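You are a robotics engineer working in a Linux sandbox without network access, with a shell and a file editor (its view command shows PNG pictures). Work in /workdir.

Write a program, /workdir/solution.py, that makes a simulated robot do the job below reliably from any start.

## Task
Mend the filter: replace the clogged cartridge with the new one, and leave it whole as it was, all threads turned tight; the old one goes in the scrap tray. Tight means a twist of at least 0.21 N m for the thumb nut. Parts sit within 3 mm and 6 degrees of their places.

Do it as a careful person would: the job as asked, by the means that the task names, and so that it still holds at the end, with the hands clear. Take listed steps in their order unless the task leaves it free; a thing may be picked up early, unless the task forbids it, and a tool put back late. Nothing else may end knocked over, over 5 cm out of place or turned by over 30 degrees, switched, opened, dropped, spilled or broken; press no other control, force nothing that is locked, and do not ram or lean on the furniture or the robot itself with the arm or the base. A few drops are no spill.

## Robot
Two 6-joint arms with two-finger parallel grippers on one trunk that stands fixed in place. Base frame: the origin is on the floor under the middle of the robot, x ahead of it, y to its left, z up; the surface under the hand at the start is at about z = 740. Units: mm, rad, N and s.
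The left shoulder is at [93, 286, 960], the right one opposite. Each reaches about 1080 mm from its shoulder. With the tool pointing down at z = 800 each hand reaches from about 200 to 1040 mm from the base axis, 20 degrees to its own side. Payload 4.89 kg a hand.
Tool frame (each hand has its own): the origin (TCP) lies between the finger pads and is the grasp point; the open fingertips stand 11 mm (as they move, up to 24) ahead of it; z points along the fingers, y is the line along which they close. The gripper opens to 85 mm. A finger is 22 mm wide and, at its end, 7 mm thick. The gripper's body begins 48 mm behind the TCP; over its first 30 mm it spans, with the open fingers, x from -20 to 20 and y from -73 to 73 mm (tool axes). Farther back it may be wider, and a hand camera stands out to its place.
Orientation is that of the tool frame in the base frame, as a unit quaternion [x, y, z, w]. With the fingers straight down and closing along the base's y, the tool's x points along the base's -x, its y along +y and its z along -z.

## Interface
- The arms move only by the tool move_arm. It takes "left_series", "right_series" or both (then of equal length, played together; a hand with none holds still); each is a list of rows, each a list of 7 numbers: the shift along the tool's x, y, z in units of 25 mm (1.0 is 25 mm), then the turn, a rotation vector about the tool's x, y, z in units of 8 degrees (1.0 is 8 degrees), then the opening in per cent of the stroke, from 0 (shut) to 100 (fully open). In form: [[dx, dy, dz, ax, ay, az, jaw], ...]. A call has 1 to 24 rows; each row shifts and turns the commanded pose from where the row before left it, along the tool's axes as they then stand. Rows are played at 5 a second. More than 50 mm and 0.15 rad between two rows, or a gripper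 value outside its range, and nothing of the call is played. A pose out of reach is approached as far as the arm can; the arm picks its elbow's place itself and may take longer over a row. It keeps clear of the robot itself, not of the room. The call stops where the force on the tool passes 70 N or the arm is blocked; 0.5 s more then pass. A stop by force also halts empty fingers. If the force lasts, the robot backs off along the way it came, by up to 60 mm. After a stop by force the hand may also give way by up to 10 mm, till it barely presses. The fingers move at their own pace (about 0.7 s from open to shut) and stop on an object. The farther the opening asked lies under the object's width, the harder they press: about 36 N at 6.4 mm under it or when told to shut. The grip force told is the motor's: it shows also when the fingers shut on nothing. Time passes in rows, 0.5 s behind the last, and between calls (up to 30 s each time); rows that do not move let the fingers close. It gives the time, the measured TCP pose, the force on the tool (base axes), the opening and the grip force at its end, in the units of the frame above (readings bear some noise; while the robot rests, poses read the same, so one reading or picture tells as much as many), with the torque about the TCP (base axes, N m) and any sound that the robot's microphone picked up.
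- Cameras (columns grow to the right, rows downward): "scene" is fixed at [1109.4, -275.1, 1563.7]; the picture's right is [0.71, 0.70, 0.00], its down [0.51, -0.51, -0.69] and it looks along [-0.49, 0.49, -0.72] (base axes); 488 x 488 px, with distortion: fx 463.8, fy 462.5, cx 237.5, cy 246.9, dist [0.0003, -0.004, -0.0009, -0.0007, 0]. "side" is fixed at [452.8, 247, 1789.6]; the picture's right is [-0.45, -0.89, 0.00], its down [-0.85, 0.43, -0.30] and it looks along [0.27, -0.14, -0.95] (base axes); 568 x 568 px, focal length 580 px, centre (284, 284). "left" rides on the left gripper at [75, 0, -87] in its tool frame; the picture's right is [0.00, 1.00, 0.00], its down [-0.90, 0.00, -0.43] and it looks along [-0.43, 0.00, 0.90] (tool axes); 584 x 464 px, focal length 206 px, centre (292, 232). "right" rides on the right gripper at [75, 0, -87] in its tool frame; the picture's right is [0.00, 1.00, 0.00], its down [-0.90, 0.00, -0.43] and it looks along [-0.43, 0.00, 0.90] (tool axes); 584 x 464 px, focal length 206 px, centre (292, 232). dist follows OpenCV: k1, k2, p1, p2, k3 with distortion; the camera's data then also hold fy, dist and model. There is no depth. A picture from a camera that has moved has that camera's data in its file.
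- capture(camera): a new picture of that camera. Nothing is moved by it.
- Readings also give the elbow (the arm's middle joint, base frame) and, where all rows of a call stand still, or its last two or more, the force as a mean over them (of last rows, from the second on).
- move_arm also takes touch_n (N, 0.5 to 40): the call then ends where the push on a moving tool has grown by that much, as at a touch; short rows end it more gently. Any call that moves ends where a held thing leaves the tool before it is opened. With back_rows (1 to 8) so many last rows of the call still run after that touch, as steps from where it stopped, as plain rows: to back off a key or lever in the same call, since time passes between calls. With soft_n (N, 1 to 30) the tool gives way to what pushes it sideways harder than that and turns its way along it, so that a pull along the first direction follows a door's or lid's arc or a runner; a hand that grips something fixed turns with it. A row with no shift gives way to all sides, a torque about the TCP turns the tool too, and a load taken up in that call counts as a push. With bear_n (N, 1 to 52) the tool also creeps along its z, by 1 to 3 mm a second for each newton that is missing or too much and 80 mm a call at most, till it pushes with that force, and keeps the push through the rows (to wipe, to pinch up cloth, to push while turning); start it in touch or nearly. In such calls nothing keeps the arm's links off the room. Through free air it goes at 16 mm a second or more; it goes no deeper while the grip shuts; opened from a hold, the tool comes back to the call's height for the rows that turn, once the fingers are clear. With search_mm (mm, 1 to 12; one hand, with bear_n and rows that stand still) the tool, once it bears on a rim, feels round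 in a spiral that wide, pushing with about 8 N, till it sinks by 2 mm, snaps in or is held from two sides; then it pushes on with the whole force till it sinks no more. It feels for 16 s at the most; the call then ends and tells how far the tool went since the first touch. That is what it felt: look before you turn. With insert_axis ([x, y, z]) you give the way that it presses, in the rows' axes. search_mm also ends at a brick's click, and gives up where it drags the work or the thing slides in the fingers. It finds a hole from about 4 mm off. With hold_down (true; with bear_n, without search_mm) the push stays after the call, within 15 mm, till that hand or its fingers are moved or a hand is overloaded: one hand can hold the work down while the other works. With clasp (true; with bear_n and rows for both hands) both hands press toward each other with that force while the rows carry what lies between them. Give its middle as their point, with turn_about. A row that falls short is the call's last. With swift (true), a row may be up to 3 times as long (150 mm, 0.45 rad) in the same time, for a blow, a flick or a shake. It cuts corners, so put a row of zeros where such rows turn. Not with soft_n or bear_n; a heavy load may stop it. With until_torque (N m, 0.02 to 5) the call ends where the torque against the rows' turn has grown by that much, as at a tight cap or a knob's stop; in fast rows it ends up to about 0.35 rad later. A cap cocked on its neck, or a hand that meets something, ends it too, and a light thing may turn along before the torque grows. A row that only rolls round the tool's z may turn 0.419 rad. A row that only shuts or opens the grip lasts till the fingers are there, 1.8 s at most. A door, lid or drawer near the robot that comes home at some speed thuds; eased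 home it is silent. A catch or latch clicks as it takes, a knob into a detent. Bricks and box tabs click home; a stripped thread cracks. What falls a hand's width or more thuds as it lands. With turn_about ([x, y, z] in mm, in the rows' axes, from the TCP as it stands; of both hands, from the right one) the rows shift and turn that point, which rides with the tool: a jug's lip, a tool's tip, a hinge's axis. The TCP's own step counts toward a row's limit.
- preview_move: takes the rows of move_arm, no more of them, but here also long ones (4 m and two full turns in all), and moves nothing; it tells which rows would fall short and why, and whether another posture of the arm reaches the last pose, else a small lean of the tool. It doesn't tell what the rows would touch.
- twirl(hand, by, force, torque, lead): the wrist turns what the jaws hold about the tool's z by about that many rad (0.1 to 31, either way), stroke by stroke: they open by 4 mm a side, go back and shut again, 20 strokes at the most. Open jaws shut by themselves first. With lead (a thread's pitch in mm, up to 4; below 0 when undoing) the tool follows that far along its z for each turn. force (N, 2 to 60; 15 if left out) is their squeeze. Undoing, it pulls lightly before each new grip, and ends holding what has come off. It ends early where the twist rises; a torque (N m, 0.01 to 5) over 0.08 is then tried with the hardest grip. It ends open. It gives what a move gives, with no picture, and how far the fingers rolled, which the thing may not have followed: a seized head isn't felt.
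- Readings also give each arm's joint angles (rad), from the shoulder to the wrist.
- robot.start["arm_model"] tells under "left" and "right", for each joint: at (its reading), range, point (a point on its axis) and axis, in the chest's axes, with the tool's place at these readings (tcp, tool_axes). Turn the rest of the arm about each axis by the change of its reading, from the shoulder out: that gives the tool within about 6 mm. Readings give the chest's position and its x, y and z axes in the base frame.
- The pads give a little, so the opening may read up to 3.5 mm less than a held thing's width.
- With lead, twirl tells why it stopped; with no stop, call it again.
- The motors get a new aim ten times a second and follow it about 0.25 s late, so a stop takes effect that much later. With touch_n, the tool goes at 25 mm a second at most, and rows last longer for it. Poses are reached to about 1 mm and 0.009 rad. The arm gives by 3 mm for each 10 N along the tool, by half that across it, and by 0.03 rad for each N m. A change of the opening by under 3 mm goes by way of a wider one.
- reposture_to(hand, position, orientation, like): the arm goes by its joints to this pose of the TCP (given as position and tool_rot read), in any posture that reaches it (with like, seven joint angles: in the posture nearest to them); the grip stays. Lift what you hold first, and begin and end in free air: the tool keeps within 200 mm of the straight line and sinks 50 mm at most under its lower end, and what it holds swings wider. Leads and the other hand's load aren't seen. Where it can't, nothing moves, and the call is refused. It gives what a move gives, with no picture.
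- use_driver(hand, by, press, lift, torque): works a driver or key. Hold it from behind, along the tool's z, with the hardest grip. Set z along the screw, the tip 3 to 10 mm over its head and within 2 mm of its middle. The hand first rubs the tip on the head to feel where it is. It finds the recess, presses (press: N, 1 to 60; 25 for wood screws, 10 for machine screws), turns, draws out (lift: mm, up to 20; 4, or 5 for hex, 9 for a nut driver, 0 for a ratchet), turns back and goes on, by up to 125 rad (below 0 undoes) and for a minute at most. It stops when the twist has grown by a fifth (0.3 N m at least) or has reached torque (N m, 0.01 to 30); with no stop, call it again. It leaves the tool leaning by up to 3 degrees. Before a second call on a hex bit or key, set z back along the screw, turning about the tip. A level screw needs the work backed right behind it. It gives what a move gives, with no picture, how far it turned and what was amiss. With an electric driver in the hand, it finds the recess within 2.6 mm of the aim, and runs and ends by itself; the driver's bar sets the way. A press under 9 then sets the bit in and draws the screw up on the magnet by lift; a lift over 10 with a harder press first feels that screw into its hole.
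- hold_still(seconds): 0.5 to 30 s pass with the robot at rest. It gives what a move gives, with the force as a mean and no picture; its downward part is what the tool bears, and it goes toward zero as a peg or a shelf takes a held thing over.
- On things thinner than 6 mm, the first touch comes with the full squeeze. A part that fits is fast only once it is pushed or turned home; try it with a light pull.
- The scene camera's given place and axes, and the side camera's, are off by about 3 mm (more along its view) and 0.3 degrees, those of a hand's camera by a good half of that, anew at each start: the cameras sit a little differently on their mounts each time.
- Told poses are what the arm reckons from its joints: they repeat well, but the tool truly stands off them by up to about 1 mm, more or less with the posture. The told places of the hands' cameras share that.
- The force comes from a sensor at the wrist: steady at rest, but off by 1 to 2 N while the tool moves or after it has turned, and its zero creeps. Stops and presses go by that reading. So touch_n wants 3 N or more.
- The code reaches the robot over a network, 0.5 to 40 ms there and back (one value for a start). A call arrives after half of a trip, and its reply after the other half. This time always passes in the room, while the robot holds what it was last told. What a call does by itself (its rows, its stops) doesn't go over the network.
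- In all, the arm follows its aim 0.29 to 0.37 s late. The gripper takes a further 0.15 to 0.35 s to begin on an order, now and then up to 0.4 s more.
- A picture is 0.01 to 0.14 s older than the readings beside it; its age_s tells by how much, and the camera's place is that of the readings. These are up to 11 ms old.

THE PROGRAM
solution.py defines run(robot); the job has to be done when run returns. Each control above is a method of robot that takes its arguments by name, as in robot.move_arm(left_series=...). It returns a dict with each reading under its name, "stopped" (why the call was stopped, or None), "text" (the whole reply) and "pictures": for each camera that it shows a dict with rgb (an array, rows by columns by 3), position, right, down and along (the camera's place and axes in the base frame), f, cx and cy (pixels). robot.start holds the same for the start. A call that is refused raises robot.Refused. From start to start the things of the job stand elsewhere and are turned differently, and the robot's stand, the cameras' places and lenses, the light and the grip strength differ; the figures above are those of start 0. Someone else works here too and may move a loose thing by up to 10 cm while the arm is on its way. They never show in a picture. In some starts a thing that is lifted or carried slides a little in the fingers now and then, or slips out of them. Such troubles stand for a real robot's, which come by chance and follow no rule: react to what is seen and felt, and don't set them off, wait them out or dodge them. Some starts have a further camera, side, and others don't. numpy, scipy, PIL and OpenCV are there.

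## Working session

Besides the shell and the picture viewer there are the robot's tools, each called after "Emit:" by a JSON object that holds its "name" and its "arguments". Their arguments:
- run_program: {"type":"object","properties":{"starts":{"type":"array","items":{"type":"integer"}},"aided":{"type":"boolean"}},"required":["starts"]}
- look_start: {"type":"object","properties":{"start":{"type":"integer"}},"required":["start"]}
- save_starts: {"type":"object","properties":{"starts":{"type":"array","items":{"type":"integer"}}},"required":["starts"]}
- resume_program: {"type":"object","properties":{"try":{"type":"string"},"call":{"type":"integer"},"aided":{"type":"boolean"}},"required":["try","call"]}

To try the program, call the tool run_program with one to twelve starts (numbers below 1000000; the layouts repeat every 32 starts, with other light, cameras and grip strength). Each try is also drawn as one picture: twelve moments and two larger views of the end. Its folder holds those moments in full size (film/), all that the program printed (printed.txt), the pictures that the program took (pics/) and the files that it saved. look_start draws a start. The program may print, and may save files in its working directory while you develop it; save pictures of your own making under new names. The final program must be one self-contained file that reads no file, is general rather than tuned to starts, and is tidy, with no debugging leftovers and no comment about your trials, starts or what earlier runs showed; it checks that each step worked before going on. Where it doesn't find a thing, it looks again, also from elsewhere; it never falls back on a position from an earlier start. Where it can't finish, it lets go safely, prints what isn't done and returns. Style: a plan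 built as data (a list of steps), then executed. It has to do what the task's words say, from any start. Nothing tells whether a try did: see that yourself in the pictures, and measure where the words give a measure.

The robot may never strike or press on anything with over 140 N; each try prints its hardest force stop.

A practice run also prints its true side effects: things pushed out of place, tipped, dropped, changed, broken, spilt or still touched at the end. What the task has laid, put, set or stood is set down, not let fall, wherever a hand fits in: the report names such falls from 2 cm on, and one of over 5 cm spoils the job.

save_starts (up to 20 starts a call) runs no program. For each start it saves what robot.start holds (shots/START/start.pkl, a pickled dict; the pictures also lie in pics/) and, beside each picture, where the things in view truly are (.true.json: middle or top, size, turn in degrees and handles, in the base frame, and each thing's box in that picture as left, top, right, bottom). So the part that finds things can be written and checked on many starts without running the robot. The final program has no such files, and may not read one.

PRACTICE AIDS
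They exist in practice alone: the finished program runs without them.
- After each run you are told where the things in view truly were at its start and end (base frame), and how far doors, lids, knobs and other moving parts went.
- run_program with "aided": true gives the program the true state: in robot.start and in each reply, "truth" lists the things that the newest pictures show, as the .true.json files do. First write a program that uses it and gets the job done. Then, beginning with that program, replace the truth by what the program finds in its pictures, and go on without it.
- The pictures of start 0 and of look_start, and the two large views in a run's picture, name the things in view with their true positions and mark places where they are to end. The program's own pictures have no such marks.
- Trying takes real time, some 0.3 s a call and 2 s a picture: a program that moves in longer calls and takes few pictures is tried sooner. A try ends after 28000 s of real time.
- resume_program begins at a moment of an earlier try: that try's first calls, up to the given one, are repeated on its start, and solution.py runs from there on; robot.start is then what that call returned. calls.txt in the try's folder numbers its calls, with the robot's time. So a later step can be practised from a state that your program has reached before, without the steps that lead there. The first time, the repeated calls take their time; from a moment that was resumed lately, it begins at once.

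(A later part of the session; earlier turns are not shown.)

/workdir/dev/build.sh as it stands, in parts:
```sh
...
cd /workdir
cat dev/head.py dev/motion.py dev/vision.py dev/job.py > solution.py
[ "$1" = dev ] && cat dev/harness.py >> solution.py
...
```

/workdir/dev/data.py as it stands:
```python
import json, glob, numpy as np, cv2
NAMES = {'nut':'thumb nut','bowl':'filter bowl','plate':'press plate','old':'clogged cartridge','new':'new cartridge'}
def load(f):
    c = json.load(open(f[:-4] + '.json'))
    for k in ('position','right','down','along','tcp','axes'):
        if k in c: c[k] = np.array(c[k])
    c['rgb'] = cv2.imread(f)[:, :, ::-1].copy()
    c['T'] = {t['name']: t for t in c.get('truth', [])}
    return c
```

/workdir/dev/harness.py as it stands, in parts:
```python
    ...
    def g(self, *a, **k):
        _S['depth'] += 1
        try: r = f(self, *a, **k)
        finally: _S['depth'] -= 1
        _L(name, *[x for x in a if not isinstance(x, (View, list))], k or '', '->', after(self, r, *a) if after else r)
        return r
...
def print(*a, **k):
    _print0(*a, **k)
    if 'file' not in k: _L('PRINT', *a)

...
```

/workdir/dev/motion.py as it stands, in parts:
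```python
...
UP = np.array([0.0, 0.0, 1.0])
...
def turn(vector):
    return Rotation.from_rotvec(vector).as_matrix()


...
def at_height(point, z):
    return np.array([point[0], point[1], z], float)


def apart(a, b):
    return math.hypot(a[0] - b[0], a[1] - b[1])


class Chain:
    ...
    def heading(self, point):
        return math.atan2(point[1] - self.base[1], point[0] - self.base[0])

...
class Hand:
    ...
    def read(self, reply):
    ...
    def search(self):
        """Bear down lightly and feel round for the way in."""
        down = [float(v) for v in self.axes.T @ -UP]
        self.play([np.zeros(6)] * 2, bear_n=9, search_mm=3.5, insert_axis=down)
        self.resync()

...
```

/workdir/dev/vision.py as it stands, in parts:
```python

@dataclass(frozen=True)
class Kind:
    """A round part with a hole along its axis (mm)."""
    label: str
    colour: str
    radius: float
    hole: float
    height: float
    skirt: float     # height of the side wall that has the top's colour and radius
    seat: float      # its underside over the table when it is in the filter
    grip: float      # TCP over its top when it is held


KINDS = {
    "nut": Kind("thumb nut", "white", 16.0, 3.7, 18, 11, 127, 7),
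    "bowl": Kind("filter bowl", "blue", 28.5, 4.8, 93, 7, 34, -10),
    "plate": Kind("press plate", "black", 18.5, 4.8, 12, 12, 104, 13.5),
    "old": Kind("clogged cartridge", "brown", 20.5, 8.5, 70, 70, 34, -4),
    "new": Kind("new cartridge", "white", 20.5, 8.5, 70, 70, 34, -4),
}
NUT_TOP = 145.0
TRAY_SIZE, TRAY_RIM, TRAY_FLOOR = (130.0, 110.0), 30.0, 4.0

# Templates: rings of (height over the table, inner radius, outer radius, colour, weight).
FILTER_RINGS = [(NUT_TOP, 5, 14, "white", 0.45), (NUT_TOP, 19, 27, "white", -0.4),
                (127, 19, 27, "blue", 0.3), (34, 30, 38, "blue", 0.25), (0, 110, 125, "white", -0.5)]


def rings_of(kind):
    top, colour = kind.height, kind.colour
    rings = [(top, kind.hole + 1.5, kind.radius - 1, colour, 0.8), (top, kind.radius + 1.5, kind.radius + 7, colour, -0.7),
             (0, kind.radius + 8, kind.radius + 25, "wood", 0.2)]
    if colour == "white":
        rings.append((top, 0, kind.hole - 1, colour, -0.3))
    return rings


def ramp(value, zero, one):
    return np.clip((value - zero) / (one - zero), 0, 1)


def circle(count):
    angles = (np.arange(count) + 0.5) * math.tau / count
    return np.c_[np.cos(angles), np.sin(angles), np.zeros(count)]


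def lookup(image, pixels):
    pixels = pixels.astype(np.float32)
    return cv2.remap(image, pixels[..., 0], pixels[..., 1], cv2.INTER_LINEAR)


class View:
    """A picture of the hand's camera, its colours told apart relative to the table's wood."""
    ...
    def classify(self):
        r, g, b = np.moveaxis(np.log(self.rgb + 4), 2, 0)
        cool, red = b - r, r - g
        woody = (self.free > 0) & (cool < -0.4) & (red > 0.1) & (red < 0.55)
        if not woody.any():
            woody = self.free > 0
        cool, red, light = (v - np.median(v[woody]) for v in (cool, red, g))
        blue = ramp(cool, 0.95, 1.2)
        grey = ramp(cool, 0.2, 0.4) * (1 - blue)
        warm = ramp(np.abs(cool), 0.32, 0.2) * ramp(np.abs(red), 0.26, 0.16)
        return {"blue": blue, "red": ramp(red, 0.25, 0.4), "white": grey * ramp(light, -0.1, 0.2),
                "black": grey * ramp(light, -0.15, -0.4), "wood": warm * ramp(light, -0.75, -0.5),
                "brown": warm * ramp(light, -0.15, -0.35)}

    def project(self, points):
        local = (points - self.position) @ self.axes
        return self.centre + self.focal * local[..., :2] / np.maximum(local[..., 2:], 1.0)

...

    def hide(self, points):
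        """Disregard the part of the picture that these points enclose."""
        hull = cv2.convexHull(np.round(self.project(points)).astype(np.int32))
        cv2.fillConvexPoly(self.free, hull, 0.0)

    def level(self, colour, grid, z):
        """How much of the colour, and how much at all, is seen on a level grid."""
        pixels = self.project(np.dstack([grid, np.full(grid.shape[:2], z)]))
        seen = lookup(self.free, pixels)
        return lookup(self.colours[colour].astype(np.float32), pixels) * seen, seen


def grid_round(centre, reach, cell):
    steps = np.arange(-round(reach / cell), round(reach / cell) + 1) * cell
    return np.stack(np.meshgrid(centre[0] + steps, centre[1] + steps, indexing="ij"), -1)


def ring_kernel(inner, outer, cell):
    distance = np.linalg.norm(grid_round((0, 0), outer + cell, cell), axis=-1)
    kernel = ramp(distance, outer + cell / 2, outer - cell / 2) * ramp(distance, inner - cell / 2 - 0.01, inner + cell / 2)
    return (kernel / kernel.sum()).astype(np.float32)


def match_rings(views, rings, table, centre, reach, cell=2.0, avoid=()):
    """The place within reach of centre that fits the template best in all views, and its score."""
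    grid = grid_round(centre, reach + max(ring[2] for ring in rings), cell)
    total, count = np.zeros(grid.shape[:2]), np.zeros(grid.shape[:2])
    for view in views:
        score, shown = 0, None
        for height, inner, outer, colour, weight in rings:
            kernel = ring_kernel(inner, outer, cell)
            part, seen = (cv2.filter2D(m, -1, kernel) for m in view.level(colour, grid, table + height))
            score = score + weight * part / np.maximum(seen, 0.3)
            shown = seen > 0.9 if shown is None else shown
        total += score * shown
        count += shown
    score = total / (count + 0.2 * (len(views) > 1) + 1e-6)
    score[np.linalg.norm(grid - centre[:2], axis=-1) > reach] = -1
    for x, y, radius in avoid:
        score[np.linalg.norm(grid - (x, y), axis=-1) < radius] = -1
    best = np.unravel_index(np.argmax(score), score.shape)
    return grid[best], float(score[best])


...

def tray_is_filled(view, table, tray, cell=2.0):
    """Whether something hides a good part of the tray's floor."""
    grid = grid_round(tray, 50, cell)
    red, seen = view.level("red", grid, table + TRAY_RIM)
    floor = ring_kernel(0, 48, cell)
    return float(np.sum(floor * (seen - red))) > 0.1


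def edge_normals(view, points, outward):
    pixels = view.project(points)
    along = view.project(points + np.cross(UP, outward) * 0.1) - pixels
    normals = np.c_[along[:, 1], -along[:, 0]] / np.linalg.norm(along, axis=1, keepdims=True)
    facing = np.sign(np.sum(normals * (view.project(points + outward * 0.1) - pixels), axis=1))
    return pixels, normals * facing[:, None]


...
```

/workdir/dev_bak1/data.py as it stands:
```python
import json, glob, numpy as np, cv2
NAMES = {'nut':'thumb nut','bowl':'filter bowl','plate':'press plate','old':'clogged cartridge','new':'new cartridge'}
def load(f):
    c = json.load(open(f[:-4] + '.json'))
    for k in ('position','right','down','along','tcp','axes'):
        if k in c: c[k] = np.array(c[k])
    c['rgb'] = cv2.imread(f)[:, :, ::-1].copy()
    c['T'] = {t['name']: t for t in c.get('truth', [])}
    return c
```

View /tmp/m.png

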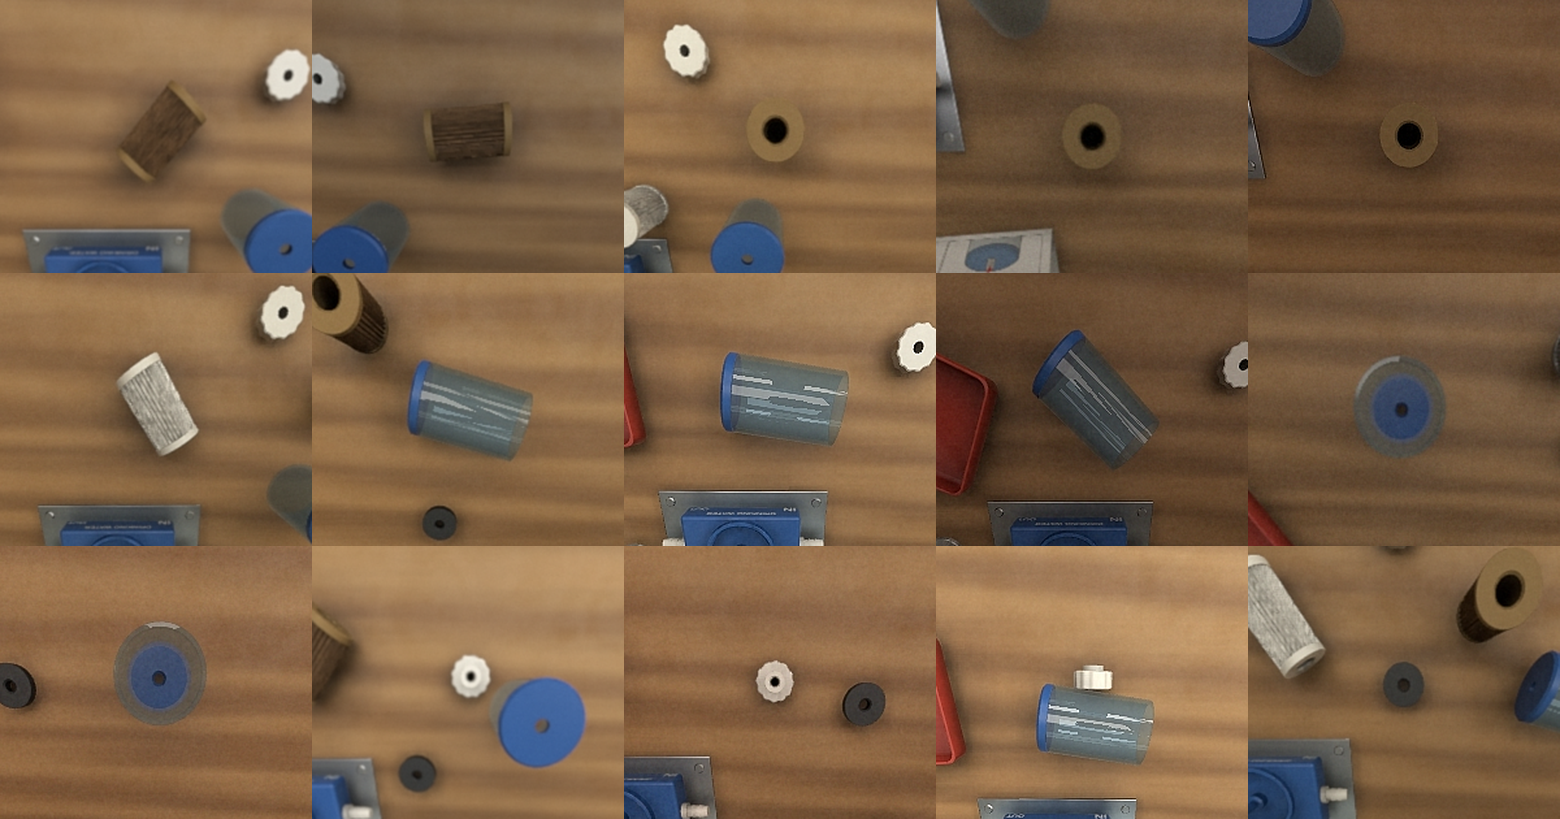

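```bash
cd /workdir; python3 - <<'EOF'
j=open('dev/vision.py').read()
def sub(a,b):
    global j
    assert j.count(a)==1,(j.count(a),a)
    j=j.replace(a,b)
def between(a,b,new):
    global j
    i=j.index(a); k=j.index(b,i); j=j[:i]+new+j[k:]
between('@dataclass(frozen=True)\nclass Kind','def ramp(','''@dataclass(frozen=True)
class Kind:
    """A round part with a hole along its axis."""
    label: str
    colour: str      # of its top
    flank: str       # its colour where it lies on its side; none for the flat parts
    radius: float
    hole: float
    height: float
    skirt: float     # height of the side wall that has the top's radius and stands out as well
    seat: float      # its underside over the table when it is in the filter
    grip: float      # TCP over its top when it is held

    @property
    def faint(self):
        """Whether its top's outline is lost against the table."""
        return self.colour == "wood"


KINDS = {
    "nut": Kind("thumb nut", "white", "", 16.0, 3.7, 18, 11, 127, 7),
    "bowl": Kind("filter bowl", "blue", "grey", 28.5, 4.8, 93, 7, 34, -10),
    "plate": Kind("press plate", "black", "", 18.5, 4.8, 12, 12, 104, 13.5),
    "old": Kind("clogged cartridge", "wood", "brown", 20.5, 8.5, 70, 70, 34, -4),
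    "new": Kind("new cartridge", "white", "grey", 20.5, 8.5, 70, 70, 34, -4),
}
NUT_TOP = 145.0
TRAY_RIM, TRAY_FLOOR = 30.0, 4.0

# Round templates: (height over the table, inner radius, outer radius, colour, weight).
FILTER_RINGS = [(NUT_TOP, 5, 14, "white", 0.45), (NUT_TOP, 19, 27, "white", -0.4),
                (127, 19, 27, "blue", 0.3), (34, 30, 38, "blue", 0.25), (0, 110, 125, "white", -0.5)]
UPTURNED_BOWL_RINGS = [(7, 7, 22, "blue", 0.7), (7, 30, 40, "blue", -0.7), (93, 22, 27, "grey", 0.3)]
# Oblong templates: (middle along the length, length, width, colour, weight).
TRAY_BOXES = [(0, 130, 110, "red", 1.6), (0, 170, 150, "red", -1.0)]


def upright_rings(kind):
    top, colour, radius = kind.height, kind.colour, kind.radius
    if kind.faint:
        return [(top, 0, kind.hole - 2, "dark", 0.8), (top, kind.hole + 3, radius, "dark", -0.8),
                (top, kind.hole + 3, radius, "grey", -0.8), (0, radius + 8, radius + 25, "wood", 0.2)]
    rings = [(top, kind.hole + 1.5, radius - 1, colour, 0.8), (top, radius + 1.5, radius + 7, colour, -0.7),
             (0, radius + 8, radius + 25, "wood", 0.2)]
    return rings + [(top, 0, kind.hole - 1, colour, -0.3)] * (colour == "white")


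def lying_boxes(kind):
    """The part on its side, with its top toward the template's front."""
    length, width = kind.height - 10, 2 * kind.radius - 2
    boxes = [(0, length, width, kind.flank, 2.0), (0, kind.height + 24, width + 24, kind.flank, -2.0)]
    if kind.colour == "blue":
        boxes += [(end * kind.height / 2, 16, width, "blue", end * 0.4) for end in (-1, 1)]
    return boxes


''')
between('        blue = ramp(cool, 0.95, 1.2)','    def project(','''        blue = ramp(cool, 1.15, 1.4)
        grey = ramp(cool, 0.2, 0.4) * (1 - blue)
        warm = ramp(np.abs(cool), 0.32, 0.2) * ramp(np.abs(red), 0.26, 0.16)
        return {"blue": blue, "red": ramp(red, 0.2, 0.35), "grey": grey, "white": grey * ramp(light, -0.1, 0.2),
                "black": grey * ramp(light, -0.15, -0.4), "wood": warm * ramp(light, -0.75, -0.5),
                "brown": warm * ramp(light, -0.3, -0.5), "dark": ramp(light, -0.9, -1.3)}

''')
between('def match_rings(','def tray_is_filled(','''def box_kernel(middle, length, width, angle, cell):
    offsets = grid_round((0, 0), abs(middle) + math.hypot(length, width) / 2, cell) @ turn([0, 0, angle])[:2, :2]
    outside = (np.abs(offsets - (middle, 0)) - (length / 2, width / 2)).max(axis=-1)
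    kernel = ramp(outside, cell / 2, -cell / 2)
    return (kernel / kernel.sum()).astype(np.float32)


def peak(score, grid, centre, reach, avoid):
    score[np.linalg.norm(grid - centre[:2], axis=-1) > reach] = -1
    for x, y, radius in avoid:
        score[np.linalg.norm(grid - (x, y), axis=-1) < radius] = -1
    best = np.unravel_index(np.argmax(score), score.shape)
    return grid[best], float(score[best])


def match_rings(views, rings, table, centre, reach, cell=2.0, avoid=()):
    """The place within reach of centre that fits a round template best in all views, and its score."""
    grid = grid_round(centre, reach + max(ring[2] for ring in rings), cell)
    total, count = np.zeros(grid.shape[:2]), np.zeros(grid.shape[:2])
    for view in views:
        score, shown = 0, None
        for height, inner, outer, colour, weight in rings:
            kernel = ring_kernel(inner, outer, cell)
            part, seen = (cv2.filter2D(m, -1, kernel) for m in view.level(colour, grid, table + height))
            score = score + weight * part / np.maximum(seen, 0.3)
            shown = seen > 0.9 if shown is None else shown
        total += score * shown
        count += shown
    return peak(total / (count + 0.2 * (len(views) > 1) + 1e-6), grid, centre, reach, avoid)


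def match_boxes(views, boxes, z, centre, reach, cell=3.0, avoid=()):
    """The place within reach of centre that fits an oblong template best, its score and its front's heading."""
    grid = grid_round(centre, reach + 100, cell)
    shares = {}
    for colour in {box[3] for box in boxes}:
        part, seen = np.sum([view.level(colour, grid, z) for view in views], axis=0)
        shares[colour] = part / np.maximum(seen, 1)
    fits = []
    for angle in np.radians(np.arange(0, 360 if any(box[0] for box in boxes) else 180, 6)):
        score = sum(weight * cv2.filter2D(shares[colour], -1, box_kernel(*size, angle, cell))
                    for *size, colour, weight in boxes)
        fits.append((*peak(score, grid, centre, reach, avoid), angle))
    return max(fits, key=lambda fit: fit[1])


def match_tray(views, table, centre, reach):
    return match_boxes(views, TRAY_BOXES, table + 0.8 * TRAY_RIM, centre, reach)[:2]


def ring_share(view, colour, centre, inner, outer):
    """The share of a level ring that shows a colour."""
    part, seen = view.level(colour, grid_round(centre, outer + 2, 2.0), centre[2])
    ring = ring_kernel(inner, outer, 2.0)
    return float(np.sum(ring * part) / max(np.sum(ring * seen), 0.3))


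''')
between('def tray_is_filled(','def edge_normals(','')
open('dev/vision.py','w').write(j)
EOF
cat > dev/test_v5.py <<'EOF'
import sys,glob,json,re; sys.path.insert(0,'/workdir/dev')
import numpy as np, cv2
exec(''.join(open(f'/workdir/dev/{n}.py').read() for n in('head','motion','vision')))
from data import *
np.set_printoptions(precision=1, suppress=True, linewidth=200)
def V(f):
    c=load(f); return c,View(c,c['width'],np.array(c['mount']))
if 'tray' in sys.argv:
  for d in sorted(glob.glob('runs/013*')+glob.glob('runs/015*')):
    L=open(d+'/log.txt').read().split('\n'); i=[k for k,l in enumerate(L) if 'locate_tray' in l][0]; k=[k for k,l in enumerate(L) if 'release tray' in l][0]
    vs=[re.search(r'v\d+',L[i-1])[0]]+([re.search(r'v\d+',L[k+1])[0]] if '015' in d else [])
    o=[]
    for v in vs:
        c,view=V(f'{d}/{v}.png'); t=np.array(c['T']['scrap']['top']); p,s=match_tray([view],740,t,150)
        o.append(f"{p-t[:2]} {s:.2f} red {ring_share(view,'red',at_height(p,770),0,48):.2f}")
    print(d[5:],' | '.join(o))
if 'fall' in sys.argv:
  for d in sorted(glob.glob('runs/016*')):
    for name,v in re.findall(r'(\w+) v(\d+) lean',open(d+'/printed.txt').read()):
        if name in('plate','nut'): continue
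        kind=KINDS[name]; o=[]
        for n in (int(v)-2,int(v)-1,int(v)):
            c,view=V(f'{d}/v{n:03d}.png'); t=c['T'][NAMES[name]]; ce=np.array(t['centre']); rod=[(*np.array(load(f'{d}/v012.png')['T']['filter bowl']['centre'][:2]),55)]
            p,s=match_rings([view],upright_rings(kind),740,ce,125,1.5,rod); q,sl,a=match_boxes([view],lying_boxes(kind),740+kind.radius,ce,180,2.0,rod)
            e=lambda p: f"{apart(p,ce):.0f}"
            txt=f"up {s:.2f}/{e(p)} ly {sl:.2f}/{e(q)}/{np.degrees(a):.0f}"
            if name=='bowl': p,s=match_rings([view],UPTURNED_BOWL_RINGS,740,ce,180,2.,rod); txt+=f" inv {s:.2f}/{e(p)}"
            o.append(txt)
        print(d[-2:],name,t['tilt'],t['yaw'],' | '.join(o))
EOF
python3 dev/test_v5.py tray fall
```

```text
013_start11 [0. 0.] 0.99 red 1.00
013_start13 [0. 0.] 1.01 red 1.00
013_start14 [3. 0.] 0.99 red 1.00
013_start15 [0. 0.] 1.00 red 1.00
013_start16 [0. 0.] 0.99 red 1.00
013_start21 [0. 0.] 1.01 red 1.00
013_start4 [3. 0.] 0.99 red 1.00
013_start5 [0. 0.] 0.94 red 0.98
013_start6 [0. 0.] 0.99 red 1.00
013_start7 [0. 0.] 0.98 red 0.99
013_start8 [ 0. -3.] 0.94 red 0.99
013_start9 [ 0. -3.] 0.97 red 1.00
015_start32 [0. 0.] 0.99 red 1.00 | [-3.  0.] 0.83 red 0.74
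015_start33 [0. 0.] 0.96 red 1.00 | [0. 0.] 0.75 red 0.65
015_start34 [0. 0.] 0.98 red 0.99 | [0. 0.] 0.81 red 0.70
015_start35 [ 0. -3.] 0.97 red 0.98 | [ 0. -3.] 0.79 red 0.66
015_start42 [0. 0.] 0.97 red 0.98 | [0. 0.] 0.77 red 0.66
015_start44 [0. 0.] 0.94 red 0.97 | [0. 0.] 0.68 red 0.56
015_start49 [ 0. -3.] 1.00 red 1.00 | [ 0. -3.] 0.86 red 0.75
015_start50 [ 0. -3.] 0.97 red 1.00 | [ 0. -3.] 0.75 red 0.64
015_start51 [0. 0.] 0.97 red 0.99 | [0. 0.] 0.76 red 0.65
015_start52 [ 0. -3.] 0.95 red 0.99 | [ 0. -3.] 0.71 red 0.61
015_start53 [3. 0.] 1.00 red 1.00 | [3. 0.] 0.83 red 0.70
015_start6 [0. 0.] 0.98 red 1.00 | [0. 0.] 0.78 red 0.67
64 old 90 -133.0 up 0.20/125 ly 0.96/2/138 | up 0.20/125 ly 0.95/2/138 | up 0.23/125 ly 0.95/2/138
64 new 0 -150.0 up 0.93/0 ly 0.77/2/102 | up 0.93/0 ly 0.78/3/114 | up 0.97/0 ly 0.77/3/108
64 bowl 0 -39.0 up 0.76/0 ly 0.74/180/318 inv 0.58/3 | up 0.77/0 ly 0.74/180/318 inv 0.57/2 | up 0.79/0 ly 0.78/180/270 inv 0.34/20
66 old 90 -176.0 up 0.20/125 ly 0.93/6/96 | up 0.20/12 ly 0.94/6/96 | up 0.20/111 ly 0.95/6/96
66 new 0 157.0 up 0.97/0 ly 0.77/0/162 | up 0.96/0 ly 0.80/2/156 | up 0.98/0 ly 0.81/174/0
69 old 0 -166.0 up 0.98/2 ly 0.28/139/144 | up 0.99/0 ly 0.26/148/6 | up 1.00/0 ly 0.36/146/12
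69 new 90 -58.0 up 0.42/15 ly 0.89/3/30 | up 0.42/15 ly 0.89/3/30 | up 0.40/13 ly 0.89/4/30
69 bowl 90 -15.0 up 0.20/116 ly 0.86/0/252 inv 0.26/0 | up 0.20/112 ly 0.87/2/252 inv 0.25/2 | up 0.20/46 ly 0.87/2/252 inv 0.22/6
70 old 0 -141.0 up 0.97/2 ly 0.16/22/36 | up 0.98/2 ly 0.16/17/6 | up 1.00/2 ly 0.17/18/18
70 new 0 160.0 up 0.89/2 ly 0.83/3/144 | up 0.95/2 ly 0.78/2/156 | up 0.97/2 ly 0.80/2/102
70 bowl 180 -47.0 up 0.20/124 ly 0.77/13/48 inv 0.30/4 | up 0.25/3 ly 0.69/180/312 inv 0.45/0 | up 0.32/125 ly 0.70/172/42 inv 0.53/0
72 old 0 -108.0 up 0.99/2 ly 0.12/15/108 | up 0.99/2 ly 0.21/10/84 | up 1.00/2 ly 0.19/11/90
75 old 0 -91.0 up 1.00/0 ly 0.15/9/150 | up 1.00/0 ly 0.22/10/84 | up 1.00/0 ly 0.23/10/84
75 new 0 -17.0 up 0.96/2 ly 0.76/7/6 | up 0.97/2 ly 0.72/58/0 | up 0.98/2 ly 0.78/0/12
75 bowl 90 -8.0 up 0.35/101 ly 0.89/4/264 inv 0.33/156 | up 0.34/101 ly 0.89/4/264 inv 0.33/156 | up 0.45/102 ly 0.88/2/264 inv 0.44/156
78 old 0 -45.0 up 0.99/0 ly 0.14/9/6 | up 0.99/0 ly 0.18/16/24 | up 1.00/2 ly 0.20/14/18
78 new 0 -29.0 up 0.96/2 ly 0.80/93/0 | up 0.97/0 ly 0.80/93/0 | up 0.98/2 ly 0.83/93/0
78 bowl 180 -116.0 up 0.20/111 ly 0.76/12/150 inv 0.28/4 | up 0.27/2 ly 0.57/4/108 inv 0.48/2 | up 0.22/6 ly 0.56/4/96 inv 0.54/3
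81 old 0 -140.0 up 1.00/2 ly 0.15/8/78 | up 1.00/2 ly 0.16/8/84 | up 1.00/2 ly 0.13/9/84
81 new 0 106.0 up 0.98/2 ly 0.81/77/0 | up 0.97/2 ly 0.80/75/0 | up 0.98/2 ly 0.85/80/0
81 bowl 90 -43.0 up 0.36/113 ly 0.90/3/228 inv 0.34/136 | up 0.35/104 ly 0.91/3/228 inv 0.34/179 | up 0.44/101 ly 0.92/3/228 inv 0.33/179
```

```bash
cd /workdir; python3 - <<'EOF'
j=open('dev/vision.py').read()
def sub(a,b):
    global j
    assert j.count(a)==1,(j.count(a),a)
    j=j.replace(a,b)
def between(a,b,new):
    global j
    i=j.index(a); k=j.index(b,i); j=j[:i]+new+j[k:]
sub('[(7, 7, 22, "blue", 0.7), (7, 30, 40, "blue", -0.7), (93, 22, 27, "grey", 0.3)]','[(7, 7, 22, "bluish", 0.8), (93, 23, 36, "bluish", -0.8), (93, 22, 27, "grey", 0.2)]')
sub('''        return {"blue": blue, "red": ramp(red, 0.2, 0.35), "grey": grey, "white": grey * ramp(light, -0.1, 0.2),
                "black": grey * ramp(light, -0.15, -0.4), "wood": warm * ramp(light, -0.75, -0.5),
                "brown": warm * ramp(light, -0.3, -0.5), "dark": ramp(light, -0.9, -1.3)}
''','''        return {"blue": blue, "bluish": ramp(cool, 0.8, 1.05), "red": ramp(red, 0.2, 0.35), "grey": grey,
                "white": grey * ramp(light, -0.1, 0.2), "black": grey * ramp(light, -0.15, -0.4),
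                "wood": warm * ramp(light, -0.75, -0.5), "brown": warm * ramp(light, -0.3, -0.5),
                "dark": ramp(light, -0.9, -1.3)}
''')
sub('''    def hide(self, points):
        """Disregard the part of the picture that these points enclose."""
        hull = cv2.convexHull(np.round(self.project(points)).astype(np.int32))
        cv2.fillConvexPoly(self.free, hull, 0.0)
''','''    def hide(self, top, radius, height):
        """Disregard the part of the picture that shows an upright cylinder."""
        rim = top + radius * circle(16)
        pixels = np.clip(self.project(np.r_[rim, rim - height * UP]), -5000, 5000)
        cv2.fillConvexPoly(self.free, cv2.convexHull(np.round(pixels).astype(np.int32)), 0.0)
''')
open('dev/vision.py','w').write(j)
EOF
python3 dev/test_v5.py fall | grep bowl; python3 - <<'EOF'
import sys; sys.path.insert(0,'/workdir/dev')
import numpy as np, cv2
exec(''.join(open(f'/workdir/dev/{n}.py').read() for n in('head','motion','vision')))
from data import *
ims=[]
for f,rod in (('runs/015_start42/v080.png',(810,150)),('runs/016_start75/v041.png',(760,150)),('runs/013_start8/v041.png',(760,150))):
    c=load('/workdir/'+f); v=View(c,c['width'],np.array(c['mount'])); g=grid_round(rod,100,0.5)
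    im=lookup(c['rgb'],v.project(np.dstack([g,np.full(g.shape[:2],742.)]))).copy()
    for r in (40,60,80): cv2.circle(im,(200,200),2*r,(0,255,0),1)
    ims.append(im)
cv2.imwrite('/tmp/m.png',np.hstack(ims)[:,:,::-1])
EOF
```

```text
64 bowl 0 -39.0 up 0.76/0 ly 0.74/180/318 inv 0.64/2 | up 0.77/0 ly 0.74/180/318 inv 0.63/3 | up 0.79/0 ly 0.78/180/270 inv 0.58/2
69 bowl 90 -15.0 up 0.20/116 ly 0.86/0/252 inv 0.32/40 | up 0.20/112 ly 0.87/2/252 inv 0.32/37 | up 0.20/46 ly 0.87/2/252 inv 0.31/40
70 bowl 180 -47.0 up 0.20/124 ly 0.77/13/48 inv 0.64/4 | up 0.25/3 ly 0.69/180/312 inv 1.00/2 | up 0.32/125 ly 0.70/172/42 inv 1.00/2
75 bowl 90 -8.0 up 0.35/101 ly 0.89/4/264 inv 0.61/174 | up 0.34/101 ly 0.89/4/264 inv 0.59/174 | up 0.45/102 ly 0.88/2/264 inv 0.76/174
78 bowl 180 -116.0 up 0.20/111 ly 0.76/12/150 inv 0.73/4 | up 0.27/2 ly 0.57/4/108 inv 1.00/0 | up 0.22/6 ly 0.56/4/96 inv 0.99/0
81 bowl 90 -43.0 up 0.36/113 ly 0.90/3/228 inv 0.60/179 | up 0.35/104 ly 0.91/3/228 inv 0.64/179 | up 0.44/101 ly 0.92/3/228 inv 0.76/179
```

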